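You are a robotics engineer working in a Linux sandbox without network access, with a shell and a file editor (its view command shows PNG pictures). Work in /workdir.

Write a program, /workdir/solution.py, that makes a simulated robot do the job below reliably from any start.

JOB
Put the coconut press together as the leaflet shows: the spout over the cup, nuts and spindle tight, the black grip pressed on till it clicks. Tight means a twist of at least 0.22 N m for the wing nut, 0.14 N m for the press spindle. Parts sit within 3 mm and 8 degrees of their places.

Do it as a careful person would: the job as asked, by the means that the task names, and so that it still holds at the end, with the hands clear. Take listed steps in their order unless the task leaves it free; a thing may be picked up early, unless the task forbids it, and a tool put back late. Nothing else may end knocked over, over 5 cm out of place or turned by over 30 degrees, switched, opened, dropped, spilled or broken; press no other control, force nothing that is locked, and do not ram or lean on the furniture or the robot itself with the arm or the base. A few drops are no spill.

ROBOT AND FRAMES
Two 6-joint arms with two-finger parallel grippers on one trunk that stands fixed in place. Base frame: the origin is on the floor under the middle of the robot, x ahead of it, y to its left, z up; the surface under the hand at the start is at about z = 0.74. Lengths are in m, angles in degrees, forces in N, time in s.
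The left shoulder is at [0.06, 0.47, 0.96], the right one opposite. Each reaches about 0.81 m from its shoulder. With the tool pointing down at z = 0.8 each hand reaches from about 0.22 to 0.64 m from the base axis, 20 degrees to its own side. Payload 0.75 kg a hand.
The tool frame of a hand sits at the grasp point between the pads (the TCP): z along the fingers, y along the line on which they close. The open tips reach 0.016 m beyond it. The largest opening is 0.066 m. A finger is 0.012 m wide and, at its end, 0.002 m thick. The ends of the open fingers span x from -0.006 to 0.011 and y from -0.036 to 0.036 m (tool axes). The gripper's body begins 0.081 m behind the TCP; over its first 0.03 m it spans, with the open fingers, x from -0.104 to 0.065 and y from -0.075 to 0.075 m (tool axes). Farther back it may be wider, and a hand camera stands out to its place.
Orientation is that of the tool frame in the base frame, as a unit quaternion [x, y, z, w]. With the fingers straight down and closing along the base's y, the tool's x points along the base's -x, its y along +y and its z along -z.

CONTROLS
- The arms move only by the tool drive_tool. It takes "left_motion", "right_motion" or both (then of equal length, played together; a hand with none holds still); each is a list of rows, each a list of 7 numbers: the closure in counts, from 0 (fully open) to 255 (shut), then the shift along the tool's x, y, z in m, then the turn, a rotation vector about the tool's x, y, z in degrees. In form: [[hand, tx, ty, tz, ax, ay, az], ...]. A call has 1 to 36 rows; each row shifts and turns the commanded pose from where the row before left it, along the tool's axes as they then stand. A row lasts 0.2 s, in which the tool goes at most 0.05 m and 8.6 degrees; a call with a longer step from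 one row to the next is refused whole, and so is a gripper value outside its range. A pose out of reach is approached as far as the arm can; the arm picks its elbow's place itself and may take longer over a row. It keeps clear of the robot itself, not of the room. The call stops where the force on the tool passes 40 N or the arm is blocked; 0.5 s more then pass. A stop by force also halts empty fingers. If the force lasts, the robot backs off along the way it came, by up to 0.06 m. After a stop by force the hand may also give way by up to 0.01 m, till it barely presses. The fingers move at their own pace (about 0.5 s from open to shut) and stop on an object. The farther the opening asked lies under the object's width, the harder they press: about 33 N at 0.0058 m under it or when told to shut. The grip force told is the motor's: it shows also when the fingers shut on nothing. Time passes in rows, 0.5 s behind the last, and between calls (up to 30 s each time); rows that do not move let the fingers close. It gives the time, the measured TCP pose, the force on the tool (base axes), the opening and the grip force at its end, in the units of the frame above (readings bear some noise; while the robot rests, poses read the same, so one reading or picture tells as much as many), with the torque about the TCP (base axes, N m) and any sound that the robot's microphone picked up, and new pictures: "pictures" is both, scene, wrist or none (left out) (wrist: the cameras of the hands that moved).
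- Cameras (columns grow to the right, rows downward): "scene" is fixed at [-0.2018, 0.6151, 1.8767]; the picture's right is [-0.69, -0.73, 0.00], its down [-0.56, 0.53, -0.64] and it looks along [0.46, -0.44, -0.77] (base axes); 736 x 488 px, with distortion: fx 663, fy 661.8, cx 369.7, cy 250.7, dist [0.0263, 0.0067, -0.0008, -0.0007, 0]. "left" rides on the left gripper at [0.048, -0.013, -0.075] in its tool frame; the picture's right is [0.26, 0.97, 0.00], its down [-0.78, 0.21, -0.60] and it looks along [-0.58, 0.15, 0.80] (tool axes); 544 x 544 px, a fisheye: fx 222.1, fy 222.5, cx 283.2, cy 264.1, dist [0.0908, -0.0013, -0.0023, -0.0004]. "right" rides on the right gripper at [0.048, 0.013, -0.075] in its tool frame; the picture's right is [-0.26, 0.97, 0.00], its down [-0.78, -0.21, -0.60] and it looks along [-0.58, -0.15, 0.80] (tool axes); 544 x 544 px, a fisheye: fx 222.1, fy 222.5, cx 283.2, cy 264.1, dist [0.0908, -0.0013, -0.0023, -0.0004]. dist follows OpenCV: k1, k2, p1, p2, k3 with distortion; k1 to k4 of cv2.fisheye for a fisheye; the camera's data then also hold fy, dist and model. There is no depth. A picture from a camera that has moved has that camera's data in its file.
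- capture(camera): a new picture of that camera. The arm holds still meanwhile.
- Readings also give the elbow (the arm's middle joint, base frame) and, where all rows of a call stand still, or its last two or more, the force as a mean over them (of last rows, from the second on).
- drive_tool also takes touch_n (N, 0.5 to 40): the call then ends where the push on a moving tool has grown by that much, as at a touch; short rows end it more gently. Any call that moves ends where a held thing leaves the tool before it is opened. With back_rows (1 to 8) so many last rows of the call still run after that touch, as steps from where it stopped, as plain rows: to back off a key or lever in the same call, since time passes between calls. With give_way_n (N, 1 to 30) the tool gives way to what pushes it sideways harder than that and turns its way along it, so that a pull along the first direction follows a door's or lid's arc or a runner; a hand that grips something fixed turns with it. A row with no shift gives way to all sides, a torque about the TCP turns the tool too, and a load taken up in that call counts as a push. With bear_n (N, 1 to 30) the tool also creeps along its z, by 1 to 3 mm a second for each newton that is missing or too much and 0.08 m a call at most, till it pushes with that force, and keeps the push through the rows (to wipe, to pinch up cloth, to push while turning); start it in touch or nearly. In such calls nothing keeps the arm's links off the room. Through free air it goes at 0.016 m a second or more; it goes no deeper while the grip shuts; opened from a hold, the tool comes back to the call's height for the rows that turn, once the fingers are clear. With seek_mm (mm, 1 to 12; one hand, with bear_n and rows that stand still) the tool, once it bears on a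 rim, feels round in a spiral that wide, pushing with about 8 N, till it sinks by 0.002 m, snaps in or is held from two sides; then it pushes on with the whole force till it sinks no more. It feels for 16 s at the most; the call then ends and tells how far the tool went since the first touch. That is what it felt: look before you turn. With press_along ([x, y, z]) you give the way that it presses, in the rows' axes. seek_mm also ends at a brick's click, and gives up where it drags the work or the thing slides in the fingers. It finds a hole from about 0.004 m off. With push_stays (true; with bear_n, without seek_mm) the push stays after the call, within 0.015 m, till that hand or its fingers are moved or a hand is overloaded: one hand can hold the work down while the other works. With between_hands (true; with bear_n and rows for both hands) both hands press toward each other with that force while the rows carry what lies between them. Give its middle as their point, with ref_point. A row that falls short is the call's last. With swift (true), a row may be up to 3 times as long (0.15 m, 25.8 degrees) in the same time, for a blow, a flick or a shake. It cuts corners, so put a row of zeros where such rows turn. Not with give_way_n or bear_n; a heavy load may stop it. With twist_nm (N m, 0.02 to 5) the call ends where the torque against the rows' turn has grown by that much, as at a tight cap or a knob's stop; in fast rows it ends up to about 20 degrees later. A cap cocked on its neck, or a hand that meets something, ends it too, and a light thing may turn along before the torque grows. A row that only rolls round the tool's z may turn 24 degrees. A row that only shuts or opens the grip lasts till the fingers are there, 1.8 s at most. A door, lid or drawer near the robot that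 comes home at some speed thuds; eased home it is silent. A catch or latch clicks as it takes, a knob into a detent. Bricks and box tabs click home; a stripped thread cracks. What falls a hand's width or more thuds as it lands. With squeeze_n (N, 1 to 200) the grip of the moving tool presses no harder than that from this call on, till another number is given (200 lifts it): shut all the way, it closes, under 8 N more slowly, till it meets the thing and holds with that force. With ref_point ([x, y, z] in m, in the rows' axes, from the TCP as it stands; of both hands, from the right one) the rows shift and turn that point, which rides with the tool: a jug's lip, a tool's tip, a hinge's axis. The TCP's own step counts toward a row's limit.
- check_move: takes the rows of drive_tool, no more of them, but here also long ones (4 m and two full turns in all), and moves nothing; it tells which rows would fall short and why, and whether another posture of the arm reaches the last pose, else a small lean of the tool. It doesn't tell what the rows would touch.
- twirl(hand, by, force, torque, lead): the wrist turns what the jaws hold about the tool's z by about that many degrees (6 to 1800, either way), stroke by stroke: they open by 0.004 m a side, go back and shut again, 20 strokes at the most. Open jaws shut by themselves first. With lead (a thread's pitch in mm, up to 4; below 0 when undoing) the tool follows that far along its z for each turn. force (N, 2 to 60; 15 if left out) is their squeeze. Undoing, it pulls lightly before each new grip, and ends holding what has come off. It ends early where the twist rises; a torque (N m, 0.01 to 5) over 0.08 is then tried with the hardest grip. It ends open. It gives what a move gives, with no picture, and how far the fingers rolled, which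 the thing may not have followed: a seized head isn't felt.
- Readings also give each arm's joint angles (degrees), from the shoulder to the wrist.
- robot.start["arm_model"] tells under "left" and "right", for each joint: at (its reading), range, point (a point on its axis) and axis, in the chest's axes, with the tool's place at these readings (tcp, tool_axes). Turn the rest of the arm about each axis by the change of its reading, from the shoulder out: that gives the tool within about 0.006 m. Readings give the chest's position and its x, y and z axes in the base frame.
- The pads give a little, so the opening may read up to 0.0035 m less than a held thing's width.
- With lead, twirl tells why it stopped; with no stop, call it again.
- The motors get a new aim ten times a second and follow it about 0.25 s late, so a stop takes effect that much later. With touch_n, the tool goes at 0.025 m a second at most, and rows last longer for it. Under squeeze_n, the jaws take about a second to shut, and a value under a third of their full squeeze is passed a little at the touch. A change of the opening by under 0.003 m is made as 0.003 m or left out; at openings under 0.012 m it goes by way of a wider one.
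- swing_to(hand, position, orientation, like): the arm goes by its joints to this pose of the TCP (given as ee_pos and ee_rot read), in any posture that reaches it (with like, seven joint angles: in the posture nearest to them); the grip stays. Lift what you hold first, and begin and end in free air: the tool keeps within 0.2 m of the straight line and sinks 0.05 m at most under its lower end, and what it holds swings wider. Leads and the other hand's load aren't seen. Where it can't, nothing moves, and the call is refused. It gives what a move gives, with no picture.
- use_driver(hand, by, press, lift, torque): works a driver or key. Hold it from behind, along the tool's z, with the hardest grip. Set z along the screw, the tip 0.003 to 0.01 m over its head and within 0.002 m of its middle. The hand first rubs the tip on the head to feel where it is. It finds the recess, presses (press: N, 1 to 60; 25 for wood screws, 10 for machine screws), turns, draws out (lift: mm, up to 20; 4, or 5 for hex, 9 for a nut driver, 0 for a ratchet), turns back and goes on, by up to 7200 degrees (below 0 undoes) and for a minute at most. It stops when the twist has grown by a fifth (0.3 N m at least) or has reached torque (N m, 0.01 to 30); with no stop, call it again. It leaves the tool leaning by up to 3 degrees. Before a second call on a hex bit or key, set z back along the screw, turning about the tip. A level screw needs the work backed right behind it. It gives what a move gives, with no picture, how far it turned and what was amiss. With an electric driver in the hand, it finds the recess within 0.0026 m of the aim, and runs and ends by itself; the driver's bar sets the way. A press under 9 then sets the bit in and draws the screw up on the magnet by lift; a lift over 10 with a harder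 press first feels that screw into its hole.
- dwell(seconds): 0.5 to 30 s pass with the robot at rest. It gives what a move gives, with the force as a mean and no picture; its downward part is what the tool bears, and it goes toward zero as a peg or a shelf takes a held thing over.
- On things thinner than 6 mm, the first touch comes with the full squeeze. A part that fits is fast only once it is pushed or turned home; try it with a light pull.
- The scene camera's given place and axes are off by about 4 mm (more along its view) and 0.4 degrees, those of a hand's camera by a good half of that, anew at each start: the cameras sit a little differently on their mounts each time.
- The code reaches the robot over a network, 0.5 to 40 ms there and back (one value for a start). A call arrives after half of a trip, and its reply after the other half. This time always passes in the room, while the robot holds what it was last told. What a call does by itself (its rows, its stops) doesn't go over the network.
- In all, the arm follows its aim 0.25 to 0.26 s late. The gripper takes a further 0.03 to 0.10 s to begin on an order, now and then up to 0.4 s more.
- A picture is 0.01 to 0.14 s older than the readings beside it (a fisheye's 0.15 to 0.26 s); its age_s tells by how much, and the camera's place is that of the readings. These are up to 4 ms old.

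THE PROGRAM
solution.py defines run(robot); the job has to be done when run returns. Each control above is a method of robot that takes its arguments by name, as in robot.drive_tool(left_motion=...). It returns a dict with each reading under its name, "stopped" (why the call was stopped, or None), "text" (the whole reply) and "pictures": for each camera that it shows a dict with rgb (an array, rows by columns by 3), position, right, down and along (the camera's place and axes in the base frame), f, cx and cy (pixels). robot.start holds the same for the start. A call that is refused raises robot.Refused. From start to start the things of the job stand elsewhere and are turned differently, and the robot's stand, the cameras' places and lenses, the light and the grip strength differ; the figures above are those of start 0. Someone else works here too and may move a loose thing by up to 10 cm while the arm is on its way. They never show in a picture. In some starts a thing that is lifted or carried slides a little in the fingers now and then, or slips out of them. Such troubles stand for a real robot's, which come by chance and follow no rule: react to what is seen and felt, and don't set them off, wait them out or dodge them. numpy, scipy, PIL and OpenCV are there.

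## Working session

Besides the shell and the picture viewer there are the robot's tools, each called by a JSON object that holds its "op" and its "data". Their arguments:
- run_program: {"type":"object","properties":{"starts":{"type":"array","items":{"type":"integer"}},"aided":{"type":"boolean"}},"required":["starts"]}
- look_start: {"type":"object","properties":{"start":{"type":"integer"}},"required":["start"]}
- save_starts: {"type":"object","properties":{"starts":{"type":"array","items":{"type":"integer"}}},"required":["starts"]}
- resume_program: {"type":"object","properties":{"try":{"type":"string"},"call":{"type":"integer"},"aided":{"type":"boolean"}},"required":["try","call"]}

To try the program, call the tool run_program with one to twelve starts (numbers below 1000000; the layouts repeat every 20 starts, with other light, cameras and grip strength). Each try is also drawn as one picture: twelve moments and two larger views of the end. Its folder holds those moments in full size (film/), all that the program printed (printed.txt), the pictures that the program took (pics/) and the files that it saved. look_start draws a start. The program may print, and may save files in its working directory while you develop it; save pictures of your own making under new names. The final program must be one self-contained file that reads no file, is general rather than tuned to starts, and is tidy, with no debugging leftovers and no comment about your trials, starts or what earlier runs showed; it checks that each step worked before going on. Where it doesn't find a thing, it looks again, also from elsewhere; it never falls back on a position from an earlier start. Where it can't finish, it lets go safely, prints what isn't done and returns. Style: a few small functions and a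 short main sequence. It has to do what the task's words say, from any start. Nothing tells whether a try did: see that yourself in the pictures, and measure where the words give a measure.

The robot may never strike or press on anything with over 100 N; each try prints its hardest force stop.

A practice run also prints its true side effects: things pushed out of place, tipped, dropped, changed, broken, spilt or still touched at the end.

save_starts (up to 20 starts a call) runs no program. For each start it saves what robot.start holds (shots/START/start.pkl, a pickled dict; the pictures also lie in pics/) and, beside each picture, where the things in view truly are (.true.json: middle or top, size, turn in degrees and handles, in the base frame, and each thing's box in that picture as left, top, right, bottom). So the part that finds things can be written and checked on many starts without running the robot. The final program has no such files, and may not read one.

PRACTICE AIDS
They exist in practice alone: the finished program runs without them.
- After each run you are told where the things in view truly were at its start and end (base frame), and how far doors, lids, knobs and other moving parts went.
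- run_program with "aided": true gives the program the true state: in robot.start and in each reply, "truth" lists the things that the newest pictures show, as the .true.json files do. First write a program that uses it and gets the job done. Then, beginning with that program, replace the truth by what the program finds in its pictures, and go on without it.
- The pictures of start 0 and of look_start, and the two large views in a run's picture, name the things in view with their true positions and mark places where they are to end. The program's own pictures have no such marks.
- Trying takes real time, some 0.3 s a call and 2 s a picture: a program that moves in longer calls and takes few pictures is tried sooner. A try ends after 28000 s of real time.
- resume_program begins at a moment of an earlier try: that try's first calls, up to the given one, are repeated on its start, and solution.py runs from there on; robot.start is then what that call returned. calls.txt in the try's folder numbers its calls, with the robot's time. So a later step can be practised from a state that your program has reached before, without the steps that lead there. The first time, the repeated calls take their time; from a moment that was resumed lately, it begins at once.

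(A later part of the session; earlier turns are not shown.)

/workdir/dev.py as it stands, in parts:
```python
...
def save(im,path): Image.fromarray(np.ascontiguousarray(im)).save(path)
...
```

View /workdir/tmp/a.png

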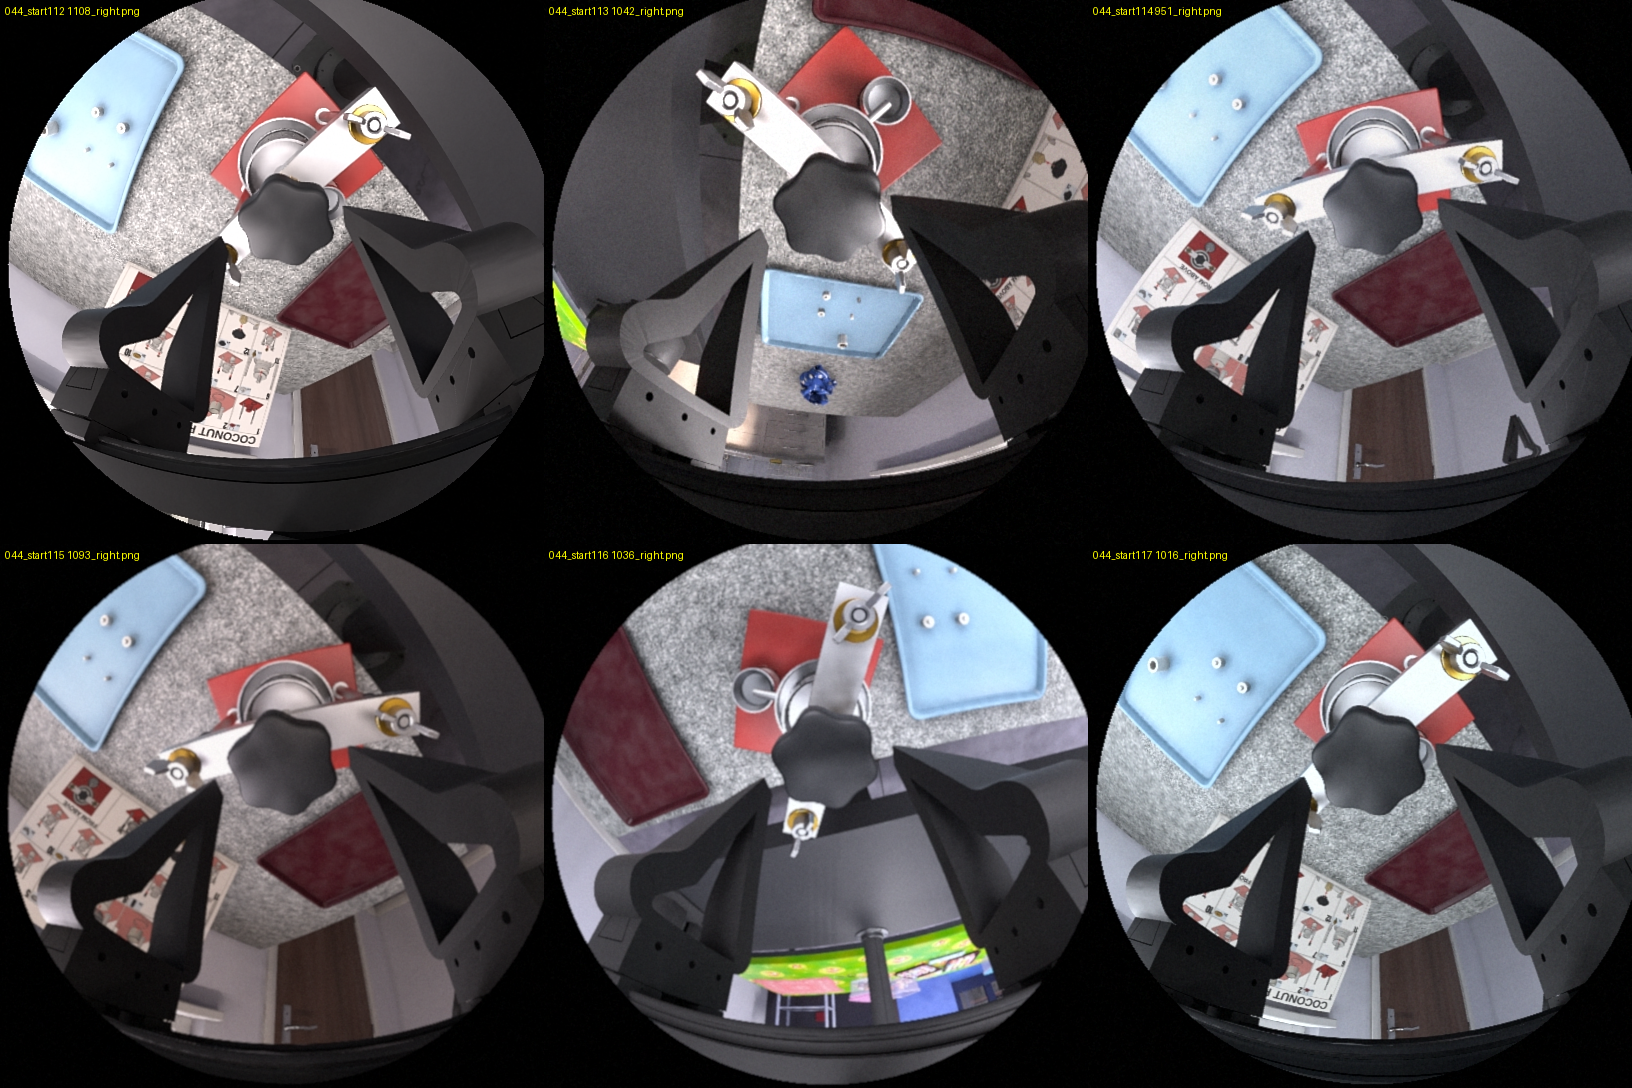

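View /workdir/runs/044_start118/film.png

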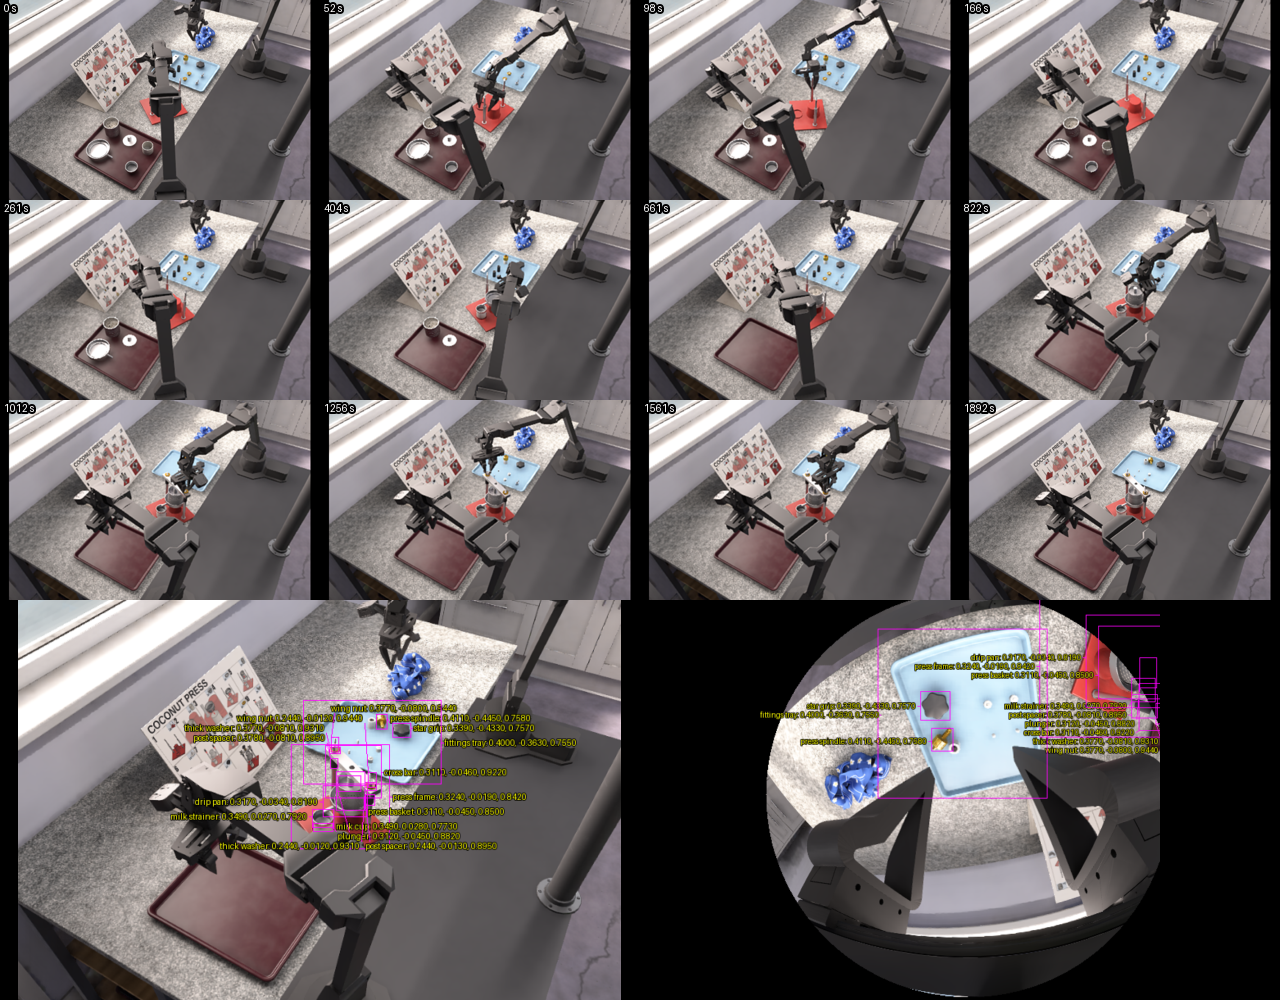

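```bash
cd /workdir && cat p/e_plan.py p/h_place.py
```

```text
from d_world import *
# ---------------------------------------------------------------- the parts

POST, TIP = 0.075, 0.0164


class Lie:
    """A way in which a part can lie, and the tool's poses that take it then (mm and degrees).

    The tips reach depth under its top, round its middle or over a wall that is rim from there. It lies foot over
    the ground and looks the same after a turn by period (0 if it is round).
    """

    def __init__(self, shape, top, depth, foot=0, period=0, rim=0, shift=3, yaws=(0,), leans=(0, 10, 20, 30, -10, -20)):
        self.shape, self.skin, self.foot, self.period = shape, shape.skin(), foot * MM, period * DEG
        self.depth, self.pinch = depth * MM, pose(Z * (TIP - depth * MM / 2))
        height = (top - depth / 2) * MM
        grips = [flat(yaw=(yaw - 90 * side) * DEG) @ pointing((0, side * rim * MM, height), 0, lean * DEG)
                 @ pose(-shift * MM * X) @ inv(self.pinch) for yaw in yaws for lean in leans for side in (1, -1)]
        self.grips = [grip for grip in grips if (shape.stance @ grip)[2, 2] < -0.3]


class Part(Thing):
    """A loose part, in mm: the width that the fingers close on, how it lies ready and how after a fall, and its peg."""

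    def __init__(self, arm, name, width, ready, *fallen, peg=(0, 0)):
        super().__init__(arm.belief, name, ready.shape)
        self.arm, self.width, self.ready, self.lies = arm, width * MM, ready, [ready, *fallen]
        self.period, self.radius = ready.period, norm(ready.skin[:, :2], axis=1).max()
        self.peg = Shape().lathe(MM * np.array([(peg[0], 0), peg])).skin()
        self.source, self.last_place, self.fast = None, None, False

    def lay(self, lie, parent, rest, sigma):
        self.lie, self.shape, self.skin = lie, lie.shape, lie.skin
        self.put(parent, rest, sigma)

    def forget(self):
        self.last_place = self.pose()[:2, 3]
        self.parent = self.rest = None

    def goes(self, base, place, entry, keyed=False, drop=0):
        """Its seat lies at a place on the base; it meets that from entry above and is let go from drop above."""
        self.base, self.place, self.keyed = base, np.array(place) * MM, keyed
        self.entry, self.drop = entry * MM, drop * MM
        return self

    def screws(self, pitch, twist, fork=0):
        """It is screwed till the wrist feels that twist: in a grip, or by fingers fork apart against its wings."""
        self.pitch, self.twist, self.fork = pitch * MM, twist, fork * MM
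        self.turning_grip = pointing(Z * (0.009 + TIP)) if fork else self.ready.grips[0]
        return self


# ---------------------------------------------------------------- choosing poses

HOPELESS = 1000
HEELS = MM * np.array([(66, 25, -68), (66, -25, -68), (-120, 25, -92), (-120, -25, -92), (0, 76, -81), (0, -76, -81)])


def hand_boxes(gap):
    """The fingers, the gripper's body and its cameras as boxes in the tool's axes."""
    g = gap / 2 / MM
    finger = [(-8, g, -8, 11, g + 8, 17), (-18, g + 2, -34, 17, g + 20, -8), (-27, g + 5, -81, 24, g + 27, -34)]
    mirrored = [(x0, -y1, z0, x1, -y0, z1) for x0, y0, z0, x1, y1, z1 in finger]
    body = [(-35, -76, -110, 20, 76, -81), (15, -25, -95, 66, 25, -68), (-120, -25, -142, -30, 25, -92)]
    return MM * np.reshape(finger + mirrored + body, (-1, 2, 3))


def clearance(T, boxes, points):
    """How far the hand at this pose keeps from the nearest of the points."""
    Q = apply(inv(T), points)
    Q = Q[norm(Q - [-0.02, 0, -0.06], axis=1) < 0.16][:, None]
    outside = np.maximum(0, np.maximum(boxes[:, 0] - Q, Q - boxes[:, 1]))
    return np.sqrt((outside ** 2).sum(2).min(initial=1.0))


def catches(T, width, gap, points):
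    """Whether the fingers would catch any of the points as they close from gap on a thing of this width."""
    x, y, z = abs(apply(inv(T), points)).T
    return np.any((x < 0.013) & (y > width / 2 - 0.004) & (y < gap / 2) & (z < 0.02))


def strain(arm, T):
    """How near a pose is to the arm's limits."""
    q = arm.reading_for(T)
    margin = np.minimum(q - LOWEST, HIGHEST - q) / DEG
    if np.any(margin < [4, 4, 4, 4, 4, 10]):
        return np.inf
    return np.sum((np.maximum(0, [0, 0, 26, 0, 0, 20] - margin) / 10) ** 2) + 0.02 * q[5] ** 2


def hardship(arm, poses, gap, points):
    """What speaks against a way through tool poses: the arm's limits, a leaning hand and things near it."""
    cost = max(strain(arm, T) for T in poses) + (tilt_of(poses[-1]) / (15 * DEG)) ** 2
    if cost == np.inf:
        return cost
    boxes = hand_boxes(gap)
    between_poses = [pose(A[:3, 3] + share * (B[:3, 3] - A[:3, 3]), B[:3, :3])
                     for A, B in zip(poses, poses[1:]) for share in (0.35, 0.7)]
    room = min(clearance(T, boxes, points) for T in poses + between_poses)
    room = min(room, apply(poses[-1], HEELS)[:, 2].min() - TABLE - 0.008)
    return cost + (max(0, 0.018 - room) / 0.004) ** 2 + HOPELESS * (room < 0.002)


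def drawn_in(arm, T):
    """The pose, shifted toward the shoulder as far as it takes to reach it with ease."""
    for _ in range(40):
        if arm.reaches(T, 40 * DEG):
            break
        T = pose(-0.005 * unit((T[:3, 3] - arm.shoulder) * [1, 1, 0])) @ T
    return T


def at_height(T, z):
    return raised(T, z - T[2, 3])


def travel(arm, goal, z):
    """Goes up to the height z, across and down to the goal."""
    for T in (arm.pose(), goal):
        if T[2, 3] < z - 0.01:
            arm.move(drawn_in(arm, at_height(T, z)))
    arm.move(goal)


def overview(arm, point, height, swivel=0.0):
    """A tool pose whose camera has a point of the table in the clear part of its picture."""
    way = np.asarray(point[:2]) - arm.shoulder[:2]
    short = max(0, norm(way) - 0.44)
    camera = pointing((*point[:2], TABLE), np.arctan2(way[1], way[0]), np.arctan2(short, height))
    return drawn_in(arm, camera @ flat(yaw=swivel) @ pose((-0.048, 0, 0.075 - np.hypot(short, height))))


from g_frame import *
# ---------------------------------------------------------------- picking and placing

def level(T):
    return flat(*T[:3, 3], yaw_of(T))


def seat_of(bench, part):
    """Where the part belongs."""
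    return flat(*(part.base.pose()[:3, 3] + bench.frame.pose()[:3, :3] @ part.place), yaw_of(bench.frame.pose()))


def way_to_grip(grasp):
    return [backed(grasp, 0.075), backed(grasp, 0.035), grasp]


def way_to_seat(bench, part, tool):
    """Tool poses from beside the frame to over the seat, and the last one at the seat."""
    frame, over = bench.frame.pose(), raised(tool, max(part.entry, part.ready.depth) + 0.012)
    aside = 0.03 - 0.16 * bench.outward(part.arm) - apply(inv(frame), tool[:3, 3])[1]
    return [at_height(pose(frame[:3, 1] * aside) @ over, max(0.93, over[2, 3] + 0.005)), over, raised(tool, part.drop)]


def easiest(arm, choices, way, gap, points):
    """The least hardship among the ways that these choices lead to, and the choice that has it."""
    options = [(hardship(arm, way(choice), gap, points), choice) for choice in choices]
    return min(options, key=lambda option: option[0], default=(np.inf, None))


class Errand:
    """The easiest way to fetch a part: which way round it is taken, the grip, the opening, its turn in its seat."""

    def __init__(self, bench, part):
        arm, points, seat, place = part.arm, bench.obstacles(but=part), seat_of(bench, part), level(part.pose())
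        takes, puts = [T @ part.shape.stance for T in turns(part.lie.period)], turns(part.period * part.keyed)
        least, wide, narrow = HOPELESS, part.width + 0.024, part.width + 0.01
        for grip in part.lie.grips:
            putting, put = easiest(arm, puts, lambda T: way_to_seat(bench, part, seat @ T @ grip), narrow, points)
            for opening, narrowness in ((wide, 0), (narrow, 8)):
                if putting + narrowness < least:
                    clean = [T for T in takes if not catches(place @ T @ grip, part.width, opening, points)]
                    taking, take = easiest(arm, clean, lambda T: way_to_grip(place @ T @ grip), opening, points)
                    if putting + narrowness + taking < least:
                        least = putting + narrowness + taking
                        self.take, self.grip, self.opening, self.turned = take, grip, min(OPEN, opening), put
        if least == HOPELESS:
            part.forget()
            raise Trouble(f"the {part.name} cannot be brought to its place")
        print("   grip cost %.1f lean %.0f open %.0f" % (least, tilt_of(self.grip) / DEG, self.opening * 1e3), arm.reading_for(part.pose() @ self.take @ self.grip) / DEG, arm.reading_for(seat @ self.turned @ self.grip) / DEG)  # debug


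def holds(part):
    return max(part.width - 0.004, 0.0005) < part.arm.gap < part.width + 0.006


def see_frame(bench, look):
    return look.tracks(bench.frame, standing(1, 0.3), standing(10, 4), 0.35)


def see_held(part, look, least=0.3):
    """Sees how the part lies in the fingers, where it may have slid."""
    slide = np.array([1, 0.3, 1, 0.3, 1, 0.3])
    slight, far = spread(0.8, 1.5) * slide, spread(5, 12) * slide
    if not (holds(part) and look.tracks(part, slight, far, least, part.ready.pinch)):
        raise Trouble(f"the {part.name} is not in the hand as it should be")


def pick(bench, part, errand):
    """Takes the part up."""
    arm, grip = part.arm, errand.take @ errand.grip
    arm.open_to(errand.opening)
    bench.go(arm, way_to_grip(level(part.pose()) @ grip)[0])
    for stage, unsure in ((1, standing(6, 4)), (2, standing(1, 1))):
        part.loosen(unsure)
        if not bench.look(arm).sees(part, 0.28):
            part.forget()
            raise Trouble(f"the {part.name} is no longer where it was")
        goal = way_to_grip(level(part.pose()) @ grip)[stage]
        if stage == 2:
            arm.settle(backed(goal, 0.025))
        arm.move(goal, 0.015)
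    arm.settle(goal, 0.001, 0.001)
    arm.shut()
    report(bench, arm, "shut", goal)  # debug
    if part.parent is None:
        part.source = level(part.pose()) @ errand.take
    part.lay(part.ready, arm, inv(arm.pose()) @ part.pose() @ errand.take, spread(0.5, 1))
    part.loosen(np.array([0.5, 1.5, 1, 2, 2, 3]) * spread(1, 1), part.ready.pinch)
    if holds(part):
        arm.move(raised(arm.pose(), 0.04), 0.012)
    see_held(part, bench.look(arm), 0.2)


def look_at_work(bench, part):
    """Sees the frame, the held part and what it goes on in one picture."""
    look = bench.look(part.arm)
    see_held(part, look)
    seen = see_frame(bench, look)
    if part.base is not bench.frame:
        seen |= look.sees(part.base)
    return seen


def tool_for(bench, part, turned, height):
    """The tool's pose that has the held part this high over its seat."""
    return raised(seat_of(bench, part) @ turned, height) @ inv(part.local())


def off_seat(bench, part):
    return part.pose()[:3, 3] - seat_of(bench, part)[:3, 3]


def bring(bench, part, turned):
    """Carries the held part to over its seat."""
    arm = part.arm
    beside = way_to_seat(bench, part, tool_for(bench, part, turned, 0))[0]
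    bench.go(arm, beside, beside[2, 3])
    look_at_work(bench, part)
    arm.move(way_to_seat(bench, part, tool_for(bench, part, turned, 0))[1], 0.02)


def hover(bench, part, turned):
    """Sets the held part just over the mouth of its seat."""
    arm = part.arm
    if not look_at_work(bench, part):
        raise Trouble("the frame is no longer where it was")
    arm.move(tool_for(bench, part, turned, part.entry + 0.004), 0.01)
    look_at_work(bench, part)
    goal = tool_for(bench, part, turned, part.entry + 0.003)
    arm.settle(goal, 0.0006, 0.0015, part.local()[:3, 3], 0.35 if part.keyed else 2)
    print("   hover", off_seat(bench, part) * 1e3, "tilt %.1f" % (tilt_of(part.pose()) / DEG))  # debug


def sink(bench, part, turned, height, push=6):
    """Feels the held part down toward a height over its seat, pushing about so hard at most."""
    arm, balked = part.arm, 0
    free = np.clip(arm.force()[2], -2, 2)
    for _ in range(30):
        left, pushing = off_seat(bench, part)[2] - height, arm.force()[2] > free + push
        print("      sink", off_seat(bench, part) * 1e3, arm.force())  # debug
        balked += pushing
        if left < 0.001 or balked > 3:
            return
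        step = 0 if pushing else min(left, 0.0025)
        arm.inch(tool_for(bench, part, turned, height + left), part.local()[:3, 3], -step)


def is_down(bench, part, height):
    """Whether a new picture shows the held part upright at this height over its seat."""
    look_at_work(bench, part)
    print("   down to %.1f:" % (height * 1e3), off_seat(bench, part) * 1e3, "tilt %.1f" % (tilt_of(part.pose()) / DEG), _truth_of(part))  # debug
    return off_seat(bench, part)[2] < height + min(0.003, (part.entry - height) / 2) and tilt_of(part.pose()) < 4 * DEG


def insert(bench, part, turned):
    """Brings the held part from over its seat down to where it is let go or made fast."""
    arm, entered = part.arm, max(part.drop, part.entry - 0.007)
    for _ in range(4):
        hover(bench, part, turned)
        sink(bench, part, turned, entered)
        if is_down(bench, part, entered):
            if entered == part.drop:
                return
            if off_seat(bench, part)[2] > part.drop + 0.008:
                arm.glide(tool_for(bench, part, turned, part.drop + 0.004), 0.006, touch_n=12)
            sink(bench, part, turned, part.drop)
            if is_down(bench, part, part.drop):
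                return
        print("   RETRY insert")  # debug
        arm.move(raised(arm.pose(), part.entry + 0.012 - off_seat(bench, part)[2]), 0.008)
    raise Trouble(f"the {part.name} does not go into its place")


def is_seated(bench, part):
    off, askew = off_seat(bench, part), part.keyed and abs(wrapped(yaw_of(part.local()), part.period)) > 6 * DEG
    upright = tilt_of(part.pose()) < max(6 * DEG, 0.003 / part.radius)
    print("   left at", off * 1e3, "tilt %.1f" % (tilt_of(part.pose()) / DEG), _truth_of(part))  # debug
    return upright and not askew and norm(off[:2]) < 0.003 and off[2] < 0.003


def withdraw(bench, part):
    """Lifts the open hand off a part and goes aside; tells whether the part was seen, and whether in its place."""
    arm, frame, seen, seated = part.arm, bench.frame, False, False
    beside, over, _ = way_to_seat(bench, part, raised(arm.pose(), -part.drop))
    for shift in (0.005 * Z, 0.02 * Z, 0.02 * (Z + unit((beside - over)[:3, 3]))):
        arm.move(drawn_in(arm, pose(shift) @ over), 0.012)
        look = bench.look(arm)
        see_frame(bench, look)
        if look.tracks(part, spread(1, 0.5), np.array([0.003, 0.003, 0.005, 0.1, 0.1, 0.1]), 0.3):
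            seen, seated = True, is_seated(bench, part)
        if seated:
            height = (inv(frame.pose()) @ seat_of(bench, part))[2, 3]
            part.put(frame, at_height(level(part.local()), height), standing(0.7, 1))
            break
    arm.move(drawn_in(arm, beside), 0.02)
    return seen, seated


def release(bench, part, turned, height=0.0):
    """Opens the hand, which should leave the part that high over its seat."""
    part.arm.open_to(min(OPEN, part.width + 0.012))
    part.put(bench.frame, inv(bench.frame.pose()) @ raised(seat_of(bench, part), height) @ turned, spread(1, 1))


def let_go(bench, part, turned):
    """Leaves the part, and checks that it is seated."""
    release(bench, part, turned)
    seen, seated = withdraw(bench, part)
    if not (seen or part.fast):
        part.forget()
    if not seated:
        raise Trouble(f"the {part.name} does not sit in its place")


def free_hand(bench, part):
    """Ends a failed errand: what the hand still holds is put back where it was taken from."""
    arm = part.arm
    if part.parent is arm and holds(part):
        if arm.pose()[2, 3] < HIGH:
            arm.move(raised(arm.pose(), max(0.02, part.entry + 0.015 - off_seat(bench, part)[2])), 0.01)
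        goal = part.source @ inv(part.local())
        bench.go(arm, raised(goal, 0.04))
        arm.settle(raised(goal, 0.03))
        arm.glide(goal, 0.005, touch_n=8)
    arm.open_to(min(OPEN, max(arm.gap, part.width + 0.012)))
    arm.move(drawn_in(arm, backed(arm.pose(), 0.04)), 0.012)
    if part.parent is arm:
        part.forget()


def mount(bench, part, finish):
    """Fetches a part, inserts it and finishes with it; starts over where it is moved or slips away."""
    print("PART", part.name)  # debug
    for _ in range(5):
        if part.rest is None:
            bench.seek(part)
        try:
            errand = Errand(bench, part)
            pick(bench, part, errand)
            bring(bench, part, errand.turned)
            checkpoint(bench, part.name + " brought")  # debug
            insert(bench, part, errand.turned)
            finish(bench, part, errand.turned)
            checkpoint(bench, part.name)  # debug
            return
        except Trouble as trouble:
            if part.fast:
                raise
            print(f"Starting over: {trouble}")
            free_hand(bench, part)
            if part.source is not None:
                bench.find_frame(part.arm, bench.frame.pose()[:2, 3])
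    raise Trouble(f"the {part.name} could not be put in its place")
```

```bash
cd /workdir && cat p/f_bench.py p/y_main.py
```

```text
from e_plan import *
# ---------------------------------------------------------------- finding things

HIGH, TRAY, PLATE = 1.02, TABLE + 0.003, TABLE + 0.009
ASLANT = (-45, -55, -65, -75, -90)


class Bench:
    """The two arms and all that they work on."""

    def __init__(self, robot):
        belief = Belief()
        self.left, self.right = left, right = Arm(robot, "left", belief), Arm(robot, "right", belief)
        self.frame, self.trays, self.edge = Thing(belief, "frame", frame_shape()), {}, None
        self.frame.skin = self.frame.shape.skin()
        self.fixtures = []
        self.list_vessels(left, self.frame)
        self.list_post_fittings(right, self.frame)
        self.list_spindle_and_grip(right)
        self.parts = [self.pan, self.basket, self.plunger, self.strainer, self.cup, self.bar, self.star,
                      self.spindle, *self.spacers, *self.washers, *self.nuts]

    def list_vessels(self, arm, frame):
        cup, basket = vessel(0.0246, 0.0223, 0.042, 0.003, 0.002), vessel(0.036, 0.0336, 0.07, 0.048, 0.003)
        tipped_basket = Lie(Tipped([(36, 0), (36, 70), (33.6, 48)], ANY), 68, 10, period=360, rim=34.8,
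                            yaws=range(0, 360, 15), leans=(-35, -45, -55, 35, 45))
        self.cup = Part(arm, "cup", 49.2, Lie(cup, 42, 16)).goes(frame, (0, -53, 12), 5)
        self.strainer = Part(arm, "strainer", 53.2, Lie(strainer_shape(), 24, 6)).goes(self.cup, (0, 0, 28), 14)
        self.pan = Part(arm, "drip pan", 2.3, Lie(pan_shape(), 28, 10, period=360, rim=50.9, yaws=range(-65, 250, 10)))
        self.pan.goes(frame, (0, 30, 65), 7, keyed=True)
        self.basket = Part(arm, "basket", 2.4, Lie(basket, 70, 14, rim=34.8), tipped_basket)
        self.basket.goes(self.pan, (0, 0, 10), 18)
        self.plunger = Part(arm, "plunger", 17, Lie(plunger_shape(), 38, 16)).goes(self.basket, (0, 0, 48), 22)

    def list_post_fittings(self, arm, frame):
        tipped = Lie(Tipped([(9.3, 0), (9.3, 40), (4.6, 40)], DARK), 35, 10, period=180, leans=ASLANT)
        self.spacers = [Part(arm, "spacer", 18.6, Lie(spacer_shape(), 40, 16), tipped, peg=(3, 10))
                        .goes(frame, (x, 30, 135), 69, drop=2) for x in (-75, 75)]
        self.bar = Part(arm, "cross bar", 30, Lie(bar_shape(), 14, 11, period=180, yaws=[90]))
        self.bar.goes(frame, (0, 30, 175), 29, keyed=True, drop=2)
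        on_peg, off_peg = Lie(washer_shape(), 4, 6.5, foot=12), Lie(washer_shape(), 4, 3.5, leans=[0])
        self.washers = [Part(arm, "washer", 26, on_peg, off_peg, peg=(8, 16))
                        .goes(frame, (x, 30, 189), 15, drop=6) for x in (-75, 75)]
        self.nuts = [Part(arm, "wing nut", 39.5, Lie(nut_shape(), 22, 10, period=180, shift=0, leans=[0]))
                     .goes(frame, (x, 30, 193), 11.5, drop=8).screws(1.25, 0.42, fork=22) for x in (-75, 75)]

    def list_spindle_and_grip(self, arm):
        profile = [(4.6, 0), (4.6, 27), (14.6, 27), (14.6, 48), (4.2, 49), (4.2, 59)]
        in_socket = Lie(spindle_shape(), 49, 15, foot=3, shift=0, leans=[0])
        tipped = Lie(Tipped(profile, UNBLUE), 45, 12, period=360, leans=ASLANT)
        self.spindle = Part(arm, "spindle", 29.2, in_socket, tipped, peg=(11, 28))
        self.spindle.goes(self.bar, (0, 0, -11), 25, drop=11).screws(1.75, 0.28)
        self.star = Part(arm, "star grip", 47, Lie(star_shape(), 29, 12, period=60))
        self.star.goes(self.spindle, (0, 0, 49), 11, drop=2)

    def look(self, arm):
        return Look(arm, [self.frame] + self.parts)

    def known(self):
        return [thing for thing in [self.frame] + self.parts if thing.rest is not None]

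    def obstacles(self, but=None):
        """Points on all that a hand has to keep clear of."""
        skins = [apply(thing.pose(), thing.skin) for thing in self.known() if thing is not but]
        return np.vstack(skins + self.fixtures)

    def ground(self, arm, place):
        """The height of what a thing at this place lies on: the arm's tray, the frame's plate or the table."""
        for T, half, height in ((self.trays[arm], (0.132, 0.167), TRAY), (self.frame.pose(), (0.1, 0.09), PLATE)):
            if np.all(abs(between(T, place)[:2]) < half):
                return height
        return TABLE

    def outward(self, arm):
        return 1 if arm is self.left else -1

    def go(self, arm, goal, z=0.93):
        """Travels to a pose at the height z or, where the way passes near the posts, high over them."""
        way = apply(inv(self.frame.pose()), np.linspace(arm.pose()[:3, 3], goal[:3, 3], 30))
        near = np.hypot(np.maximum(0, abs(way[:, 0]) - POST), way[:, 1] - 0.03).min() < 0.1
        travel(arm, goal, HIGH + 0.02 if near else z)

    def park(self, arm):
        travel(arm, pointing((0.36, 0.38 * self.outward(arm), HIGH)), HIGH)

    def find_frame(self, arm, middle=(0.45, -0.05)):
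        """Finds the frame anew; this also shows how far off the arm's readings are."""
        region = [(middle[0] - 0.17, middle[0] + 0.17), (middle[1] - 0.2, middle[1] + 0.2)]
        yaws = np.radians(np.arange(0, 360, 6))
        for swivel, shift in ((0, 0), (50, 0.05), (-50, -0.05), (90, 0)):
            travel(arm, overview(arm, np.add(middle, (0, shift)), 0.37, swivel * DEG), HIGH)
            look = self.look(arm)
            look.find_fingers()
            fit = look.search(self.frame, self.frame.shape, TABLE, region, yaws, 0.004, 8)[0]
            if fit.merit() > 0.48:
                if self.frame.rest is None or norm(between(self.frame.pose(), fit.place)[:3]) > 0.06:
                    self.frame.put(None, fit.place, standing(50, 20))
                if look.adopt(self.frame, fit):
                    return
        raise Trouble("the frame is not to be seen")

    def find_tray(self, arm):
        side = self.outward(arm)
        for swivel, y in ((0, 0.32), (40, 0.26), (-40, 0.38)):
            travel(arm, overview(arm, (0.46, side * y), 0.35, swivel * DEG), HIGH)
            look = self.look(arm)
            look.find_fingers()
            score, place = likely_places(look.view, arm.camera.pose(), tray_shape(), TABLE,
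                                         [(0.33, 0.56), sorted((side * 0.12, side * 0.52))],
                                         np.radians(np.arange(-120, -60, 2)), 0.004)[0]
            if score > 0.55:
                self.trays[arm] = place
                self.fixtures.append(tray_rim(place))
                return
        raise Trouble(f"the {arm.side} tray is not to be seen")

    def find_edge(self, arm):
        """Finds the table's near edge, all along which the picture turns from dark to light."""
        xs = np.arange(0.12, self.trays[arm][0, 3] - 0.18, 0.002)
        for y in (0.2 * self.outward(arm), 0.3 * self.outward(arm)):
            travel(arm, overview(arm, (xs[-1], y), 0.35), HIGH)
            view = self.look(arm).view
            uv = view.pixels(apply(inv(arm.camera.pose()), table_grid(xs, y + np.arange(-0.12, 0.12, 0.005), TABLE)))
            light = view.at(view.layers, uv)[..., 0]
            rise = np.median(view.inside(uv[:-2]) * (light[2:] - light[:-2]) / (light[2:] + light[:-2] + 5), 1)
            self.edge = xs[1 + rise.argmax()] if rise.max() > 0.08 else xs[-1] - 0.02
            print("EDGE", self.edge, rise.max(), xs[-1])  # debug
            if rise.max() > 0.08:
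                return

    def sweep(self, arm, lost, fallen):
        """Searches anew for the arm's loose parts, from one place after another; yields them after each look."""
        loose, tray = [part for part in self.parts if part.arm is arm and part.parent is None], self.trays[arm][:2, 3]
        for part in loose:
            part.rest = None
        lost = tray + (0.03, 0) if lost is None else lost
        views = (tray, 0, 0.16), (lost, 45, 0.2), (tray - (0.05, 0), -45, 0.26), (tray + (0.07, 0), 90, 0.26)
        for middle, swivel, reach in views:
            self.go(arm, overview(arm, middle, 0.31, swivel * DEG), 0.96)
            look = self.look(arm)
            look.find_fingers()
            self.spot(look, [part for part in loose if part.rest is None], TRAY, middle, reach, fallen)
            yield loose

    def survey(self, arm):
        """Finds the parts that lie ready on the arm's tray, and with them the pegs that they stand on."""
        for loose in self.sweep(arm, None, 0):
            found = [part for part in loose if part.rest is not None]
            if len(found) == len(loose):
                break
        self.fixtures += [apply(at_height(part.pose(), TRAY), part.peg) for part in found]

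    def seek(self, part):
        """Finds a part that has been moved or has fallen."""
        if not any(part.rest is not None and self.inspect(part) for _ in self.sweep(part.arm, part.last_place, 0.7)):
            raise Trouble(f"the {part.name} is not to be seen")

    def inspect(self, part):
        """Sees from near by how a part lies; if it is tipped, the view is on one of its ends."""
        arm, place, points = part.arm, part.pose(), self.obstacles()
        views = [place @ pointing(Z * 0.02, yaw * DEG, 35 * DEG) @ pose((-0.048, 0, 0.075 - distance))
                 for distance in (0.2, 0.26) for yaw in (90, -90)]
        free = [T for T in views if hardship(arm, [at_height(T, 0.96), T], arm.gap, points) < 20]
        self.go(arm, (free + [overview(arm, place[:2, 3], 0.31)])[0], 0.96)
        part.rest = None
        self.spot(self.look(arm), [part], self.ground(arm, place), place[:2, 3], 0.05, 1)
        return part.rest is not None

    def is_free(self, place):
        taken = np.vstack([apply(thing.pose(), thing.skin) for thing in self.known()])
        return norm(taken[:, :2] - place[:2, 3], axis=1).min() > 0.009

    def sightings(self, look, part, ground, region, fallen):
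        """The worth, lie and pose of all that may be the part; fallen is what a lie other than the ready one counts."""
        step = 3 * DEG if part.radius > 0.08 else 10 * DEG
        for lie in part.lies if fallen else [part.ready]:
            yaws = np.arange(0, lie.period or step, step)
            for fit in look.search(part, lie.shape, ground + lie.foot, region, yaws, 0.0015, 6):
                if fit.merit() > 0.35: print("     spot", part.name, part.lies.index(lie), fit.place[:2, 3] * 1e3, "%.0f %.2f %.1f" % (yaw_of(fit.place) / DEG, fit.merit(), fit.support()), self.is_free(fit.place))  # debug
                if fit.merit() > 0.4 and self.is_free(fit.place):
                    yield fit.support() * (1 if lie is part.ready else fallen), lie, fit.place

    def spot(self, look, parts, ground, middle, reach, fallen):
        """Searches round a place for parts, and shares the sites that show out among them, as some look alike."""
        region = [(middle[0] - reach, middle[0] + reach), (middle[1] + 0.03 - reach, middle[1] - 0.03 + reach)]
        sites, best = [], {}
        for row, part in enumerate(parts):
            for sighting in sorted(self.sightings(look, part, ground, region, fallen), key=lambda seen: -seen[0]):
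                sites.append(sighting[2][:2, 3])
                best.setdefault((row, np.argmax(norm(sites - sites[-1], axis=1) < 0.02)), sighting)
        worth = np.zeros((len(parts), len(sites)))
        for index, sighting in best.items():
            worth[index] = sighting[0]
        for index in zip(*linear_sum_assignment(worth, maximize=True)):
            if index in best and self.is_free(best[index][2]):
                parts[index[0]].lay(best[index][1], None, best[index][2], standing(6, 6))
from i_screw import *
# ---------------------------------------------------------------- the job

def set_up_frame(bench):
    for arm in (bench.left, bench.right):
        arm.move(drawn_in(arm, at_height(arm.pose(), HIGH + 0.01)))
    bench.find_tray(bench.left)
    bench.find_frame(bench.right)
    bench.find_tray(bench.right)
    bench.find_edge(bench.right)
    draw_frame_near(bench)
    checkpoint(bench, "drawn")  # debug


def load_press(bench):
    bench.park(bench.right)
    bench.find_frame(bench.left, bench.frame.pose()[:2, 3])
    bench.survey(bench.left)
    for part in (bench.cup, bench.strainer, bench.pan, bench.basket, bench.plunger):
        mount(bench, part, let_go)


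def mount_bar(bench):
    bench.park(bench.left)
    bench.survey(bench.right)
    for part in (*bench.spacers, bench.bar, *bench.washers):
        mount(bench, part, let_go)


def tighten_nuts(bench):
    for nut in bench.nuts:
        mount(bench, nut, screw_tight)


def mount_spindle(bench):
    mount(bench, bench.spindle, screw_tight)
    mount(bench, bench.star, press_home)


def clear_hands(bench):
    for arm in (bench.left, bench.right):
        try:
            arm.open_to(min(OPEN, arm.gap + 0.012))
            bench.park(arm)
        except (Trouble, arm.robot.Refused) as trouble:
            print(f"The {arm.side} hand is not parked: {trouble}")


def run(robot):
    bench = Bench(robot)
    steps = [(set_up_frame, "frame"),
             (load_press, "cup, strainer, drip pan, basket, plunger"),
             (mount_bar, "spacers, cross bar, washers"),
             (tighten_nuts, "wing nuts"),
             (mount_spindle, "spindle, star grip")]
    try:
        while steps:
            steps[0][0](bench)
            steps.pop(0)
        print("The press is put together.")
    except (Trouble, robot.Refused) as trouble:
        print(f"Stopped: {trouble}. Not finished: {'; '.join(name for _, name in steps)}.")
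    clear_hands(bench)
```

```bash
cd /workdir && cat p/i_screw.py p/zz_debug.py; ls runs/044_start118/pics/*png | sed 's/.*\///' | sort -n | tail -30 | tr '\n' ' '
```

```text
from h_place import *
# ---------------------------------------------------------------- screwing and pressing

def stroke(arm, aim):
    """Turns the wrist forward, by small steps where that gets hard; tells whether the twist has reached aim."""
    for _ in range(6):
        if arm.q[5] < 115 * DEG and arm.roll(min(120 * DEG - arm.q[5], 200 * DEG), 6, twist_nm=0.08):
            twists = [0.0]
            while len(twists) < 20 and arm.q[5] < 160 * DEG and not arm.roll(2 * DEG):
                twists.append(arm.twist())
                print("      j5 %.1f lag %.1f Tz %.2f gap %.1f" % (arm.q[5] / DEG, (arm.aim - arm.q)[5] / DEG, arm.twist(), arm.gap * 1e3), arm.force())  # debug
                if np.mean(twists[-2:]) >= aim:
                    return True
    return False


def see_on_thread(bench, part, height):
    """Opens the hand and sees how the part stands on its thread, about that high over its seat."""
    seat = inv(bench.frame.pose()) @ seat_of(bench, part)
    part.arm.open_to(part.width + 0.013)
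    part.put(bench.frame, raised(seat, height), standing(0.2, 8) + np.r_[0.0007 * Z, 0, 0, 0])
    look = bench.look(part.arm)
    see_frame(bench, look)
    return look.sees_turned(part, 0.35)


def wound_back(part):
    """The tool's pose on the part that leaves the wrist the longest stroke."""
    return min((level(part.pose()) @ T @ part.turning_grip for T in turns(part.period)),
               key=lambda T: (part.arm.reading_for(T)[5] + 155 * DEG) % (2 * np.pi))


def take_again(part):
    """Turns the open hand back, centres it on the part and takes hold."""
    arm, goal = part.arm, wound_back(part)
    arm.roll(arm.reading_for(goal)[5] - arm.q[5])
    arm.settle(goal, 0.001, 0.002, (0, 0, 0.008), 10)
    if part.fork:
        arm.open_to(part.fork)
    else:
        arm.shut()


def take_from_above(bench, part, turned):
    """Changes a slanting grip on a part, which stays standing on its thread, for one that can turn it."""
    release(bench, part, turned, part.drop)
    withdraw(bench, part)
    bench.go(part.arm, backed(wound_back(part), 0.03))
    see_on_thread(bench, part, part.drop)
    take_again(part)


def screw_tight(bench, part, turned):
    """Starts a part on its thread and turns it, stroke by stroke, till it is down and tight."""
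    arm, missed = part.arm, 0
    sink(bench, part, turned, 0, 4)
    if tilt_of(arm.pose()) > 20 * DEG:
        take_from_above(bench, part, turned)
    for _ in range(25):
        height, start = off_seat(bench, part)[2], arm.q[5]
        report(bench, arm, "begins j5 %.0f" % (start / DEG))  # debug
        tight = stroke(arm, part.twist)
        report(bench, arm, "stroke tight %s j5 %.0f" % (tight, arm.q[5] / DEG))  # debug
        seen = see_on_thread(bench, part, max(0, height - part.pitch * (arm.q[5] - start) / (2 * np.pi)))
        print("   height %.1f yaw %.0f" % (off_seat(bench, part)[2] * 1e3, yaw_of(part.pose()) / DEG), _truth_of(part))  # debug
        missed = 0 if seen else missed + 1
        part.fast |= seen and off_seat(bench, part)[2] < part.drop / 2
        if missed > 1 and not part.fast:
            part.forget()
            raise Trouble(f"the {part.name} is no longer on its thread")
        if tight and off_seat(bench, part)[2] < 0.003:
            withdraw(bench, part)
            return
        take_again(part)
    raise Trouble(f"the {part.name} does not get tight")


def press_home(bench, part, turned):
    """Pushes a part onto its seat, harder and harder, till it clicks."""
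    arm = part.arm
    for _ in range(3):
        sink(bench, part, turned, -0.003, 4)
        slack, arm.heard = arm.aim - arm.q, ""
        for push in range(2, 26, 2):
            arm.preload(slack + arm.spring(arm.q, -push * Z))
            arm.drive([np.zeros(6)] * 3)
            report(bench, arm, "push %d" % push)  # debug
            part.fast = "snap" in arm.heard or "click" in arm.heard
            if part.fast or arm.force()[2] > 33 or arm.reply["stopped"]:
                break
        arm.preload(slack)
        if part.fast:
            return let_go(bench, part, turned)
        arm.move(raised(arm.pose(), part.entry + 0.01), 0.008)
        insert(bench, part, turned)
    raise Trouble(f"the {part.name} does not click")


import pickle as _pickle, time as _time, traceback as _tb, base64 as _b64, zlib as _zlib
np.set_printoptions(suppress=True, precision=2, linewidth=220)
LOG, TRUTH = [], {}
_print, _OUT = print, []
_LOUD = ("Starting over", "Stopped", "The press", "The left", "The right", "calls", "JUDGE")


def print(*a, **k):
    text = " ".join(str(x) for x in a)
    _OUT.append(text)
    if text.startswith(_LOUD):
        _print(text[:300])


def _light(r):
    return {k: ({c: {a: b for a, b in p.items() if a != "rgb"} for c, p in v.items()} if k == "pictures" else v) for k, v in r.items()}


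class Spy:
    def __init__(self, robot):
        self._r, self.start, self.Refused, self.n = robot, robot.start, robot.Refused, 0
        if RESUME:
            self.ck = _pickle.loads(_zlib.decompress(_b64.b64decode(RESUME)))
            self.start, self.n = self.ck["start"], self.ck["n"]

    def __getattr__(self, name):
        def call(**kw):
            r = getattr(self._r, name)(**kw)
            self.n += 1
            LOG.append(dict(n=self.n, tool=name, kw=kw, reply=_light(r)))
            if r.get("truth"):
                TRUTH["now"] = r["truth"]
            extra = [l for l in r["text"].splitlines() if not l.startswith(("time", "left_", "right_", "chest", "left joints", "right joints", "truth", "pic", "stops so far", "stopped in"))]
            if r.get("stopped") or extra:
                print("   #%d %s: %s %s" % (self.n, name, r.get("stopped"), " / ".join(extra)[:400]))
            return r
        return call


def _all(bench):
    return [bench.frame] + bench.parts + [bench.left.camera, bench.right.camera]


def _state(bench):
    owners = _all(bench) + [bench.left, bench.right, None]
    B = bench.frame.belief
    return dict(n=SPY.n, start=_light(SPY.start), x=B.x.copy(), P=B.P.copy(), edge=bench.edge, trays={a.side: T for a, T in bench.trays.items()},
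                fixtures=[np.float32(p) for p in bench.fixtures], lies=[p.lies.index(getattr(p, "lie", p.ready)) for p in bench.parts], last=[p.last_place for p in bench.parts],
                sources=[getattr(p, "source", None) for p in bench.parts], things=[(owners.index(t.parent), t.rest) for t in _all(bench)],
                arms=[(a.aim.copy(), a.lag.copy(), a.closure, _light(a.reply)) for a in (bench.left, bench.right)])


def checkpoint(bench, name):
    print("CHECKPOINT", name, SPY.n, "t=%.0f" % max(bench.left.reply["time"], bench.right.reply["time"]))
    _pickle.dump(_state(bench), open("ck_%d.pkl" % SPY.n, "wb"))


def restore(bench, ck):
    owners = _all(bench) + [bench.left, bench.right, None]
    bench.frame.belief.x, bench.frame.belief.P = ck["x"].copy(), ck["P"].copy()
    bench.trays = {getattr(bench, s): T for s, T in ck["trays"].items()}
    bench.edge = ck.get("edge", 0.232)
    for t, (p, rest) in zip(_all(bench), ck["things"]):
        t.parent, t.rest = owners[p], rest
    for a, (aim, lag, closure, reply) in zip((bench.left, bench.right), ck["arms"]):
        a.take_in(reply)
        a.aim, a.lag, a.closure = aim, lag, closure
    for p, src in zip(bench.parts, ck.get("sources", [])):
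        p.source = src
    bench.fixtures = list(ck.get("fixtures", []))
    for p, i, last in zip(bench.parts, ck.get("lies", [0] * 14), ck.get("last", [None] * 14)):
        p.lie, p.shape, p.skin, p.last_place = p.lies[i], p.lies[i].shape, p.lies[i].skin, last


def setup(robot):
    bench = Bench(robot)
    if RESUME:
        restore(bench, SPY.ck)
    return bench


_plain_look = Bench.look


def _look(self, arm):
    look = _plain_look(self, arm)
    ck = _state(self)
    LOG[-1]["state"] = dict(ck, start=None, P=ck["P"].astype(np.float64))
    return look


Bench.look = _look
_plain_sees = Look.sees


def _vs_truth(thing):
    T, key = thing.pose(), thing.name.split()[-1]
    same = [t for t in TRUTH.get("now", []) if key in t["name"] and "tray" not in t["name"]]
    if not same:
        return ""
    t = min(same, key=lambda t: norm(np.array(t["centre"][:2]) - T[:2, 3]))
    c = np.array([*t["centre"][:2], t["foot_top_z"][0]])
    return "| err %s tilt %.1f true %s" % (((T[:3, 3] - c) * 1e3).round(1), tilt_of(T) / DEG, t["tilt"])


def _sees(self, thing, *a, **k):
    before = thing.pose()
    ok = _plain_sees(self, thing, *a, **k)
    print("     #%d sees %s %s %.2f/%.2f" % (SPY.n, thing.name, ok, self.fit.score, self.fit.shown), "moved", (thing.pose()[:3, 3] - before[:3, 3]) * 1e3,
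          "own", thing.belief.x[thing.own] / spread(1, 1), _vs_truth(thing))
    return ok


Look.sees = _sees


def report(bench, arm, tag, goal=None):
    r, F = arm.reply, bench.frame.pose()
    s = "#%d %s: frame %s %.1f | tcp %s gap %.1f F %s T %s aim-q %s" % (SPY.n, tag, F[:2, 3] * 1e3, yaw_of(F) / DEG, arm.pose()[:3, 3] * 1e3, arm.gap * 1e3,
        np.array(r[arm.side + "_ft_force"]), np.array(r[arm.side + "_wrist_torque"]), (arm.aim - arm.q) / DEG)
    if goal is not None:
        s += " miss %s %s" % ((arm.pose()[:3, 3] - goal[:3, 3]) * 1e3, between(goal, arm.pose())[3:] / DEG)
    print(s)


_plain_run = run


def run(robot):
    global SPY
    SPY, t = Spy(robot), _time.process_time()
    try:
        _plain_run(SPY)
    except Exception:
        print(_tb.format_exc())
        _print(_tb.format_exc()[-400:])
    finally:
        try:
            TRUTH["end"] = SPY.capture(camera="scene").get("truth")
        except Exception:
            pass
        print("calls", SPY.n, "cpu %.0f" % (_time.process_time() - t))
        _pickle.dump((_light(SPY.start), LOG), open("log.pkl", "wb"))
        open("debug.txt", "w").write("\n".join(_OUT) + "\n")


def _truth_of(thing):
    T, key = thing.pose(), thing.name.split()[-1]
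    same = [t for t in TRUTH.get("now", []) if key in t["name"] and "tray" not in t["name"]]
    if same:
        t = min(same, key=lambda t: norm(np.array(t["centre"][:2]) - T[:2, 3]))
        return "TRUE", t["centre"], t["yaw"], t["tilt"], t["foot_top_z"]
870_right.png 878_right.png 888_right.png 895_right.png 904_right.png 915_right.png 922_right.png 929_right.png 937_right.png 948_right.png 973_right.png 975_right.png 980_right.png 982_right.png 998_right.png 1001_right.png 1005_right.png 1011_right.png 1013_right.png 1020_right.png 1026_right.png 1029_right.png 1033_right.png 1039_right.png 1042_right.png 1047_right.png 1053_right.png 1056_right.png 1060_right.png 1066_right.png 
```

```bash
cd /workdir && cat > tmp/grid.py <<'E'
import sys,glob,os
from PIL import Image, ImageDraw
run=sys.argv[1]; ns=sys.argv[2:]
W=400; cols=4
rows=(len(ns)+cols-1)//cols
im=Image.new("RGB",(W*cols,W*rows))
for i,n in enumerate(ns):
    f=glob.glob(f"runs/{run}/pics/{int(n):03d}_*.png")[0]
    t=Image.open(f).convert("RGB").resize((W,W),Image.LANCZOS)
    ImageDraw.Draw(t).text((5,5),os.path.basename(f),fill=(255,255,0))
    im.paste(t,((i%cols)*W,(i//cols)*W))
im.save("tmp/a.png")
E
python3 tmp/grid.py 044_start118 973 975 980 982 998 1001 1005 1011 1013 1020 1026 1029; sed -n '905,1002p' runs/044_start118/calls.txt | tr '\n' ';' | cut -c1-3000
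```

```text
905 1674.1 s drive_tool;906 1675.0 s drive_tool;907 1675.7 s drive_tool;908 1678.0 s drive_tool;909 1678.8 s drive_tool;910 1682.6 s drive_tool;911 1683.5 s drive_tool;912 1688.8 s drive_tool;913 1690.3 s drive_tool;914 1691.1 s drive_tool;915 1693.2 s drive_tool;916 1693.9 s drive_tool;917 1695.3 s drive_tool;918 1696.6 s drive_tool;919 1697.9 s drive_tool;920 1699.3 s drive_tool;921 1700.6 s drive_tool;922 1701.9 s drive_tool;923 1703.4 s drive_tool;924 1704.8 s drive_tool;925 1706.1 s drive_tool;926 1707.4 s drive_tool;927 1709.7 s drive_tool;928 1710.7 s drive_tool;929 1712.8 s drive_tool;930 1715.1 s drive_tool;931 1719.8 s drive_tool;932 1720.6 s drive_tool;933 1725.8 s drive_tool;934 1727.5 s drive_tool;935 1728.2 s drive_tool;936 1736.6 s drive_tool;937 1738.1 s drive_tool;938 1738.8 s drive_tool;939 1740.5 s drive_tool;940 1741.8 s drive_tool;941 1749.4 s drive_tool;942 1751.1 s drive_tool;943 1752.6 s drive_tool;944 1753.3 s drive_tool;945 1755.4 s drive_tool;946 1756.2 s drive_tool;947 1757.6 s drive_tool;948 1758.9 s drive_tool;949 1760.2 s drive_tool;950 1761.8 s drive_tool;951 1763.1 s drive_tool;952 1765.2 s drive_tool;953 1765.9 s drive_tool;954 1767.6 s drive_tool;955 1768.5 s drive_tool;956 1770.7 s drive_tool;957 1772.4 s drive_tool;958 1777.1 s drive_tool;959 1777.8 s drive_tool;960 1783.1 s drive_tool;961 1784.8 s drive_tool;962 1785.5 s drive_tool;963 1794.1 s drive_tool;964 1795.5 s drive_tool;965 1797.0 s drive_tool;966 1797.7 s drive_tool;967 1799.3 s drive_tool;968 1801.4 s drive_tool;969 1803.4 s drive_tool;970 1810.9 s drive_tool;971 1812.2 s drive_tool;972 1812.9 s drive_tool;973 1818.3 s drive_tool;974 1820.0 s drive_tool;975 1820.7 s drive_tool;976 1829.4 s drive_tool;977 1830.7 s drive_tool;978 1832.4 s drive_tool;979 1833.2 s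 drive_tool;980 1834.8 s drive_tool;981 1836.9 s drive_tool;982 1838.9 s drive_tool;983 1846.4 s drive_tool;984 1847.7 s drive_tool;985 1848.5 s drive_tool;986 1853.8 s drive_tool;987 1855.5 s drive_tool;988 1856.2 s drive_tool;989 1864.8 s drive_tool;990 1866.2 s drive_tool;991 1867.9 s drive_tool;992 1868.6 s drive_tool;993 1870.2 s drive_tool;994 1872.4 s drive_tool;995 1874.3 s drive_tool;996 1881.8 s drive_tool;997 1883.1 s drive_tool;998 1883.9 s drive_tool;999 1885.8 s drive_tool;1000 1886.9 s drive_tool;1001 1887.8 s drive_tool;1002 1892.2 s drive_tool;
```

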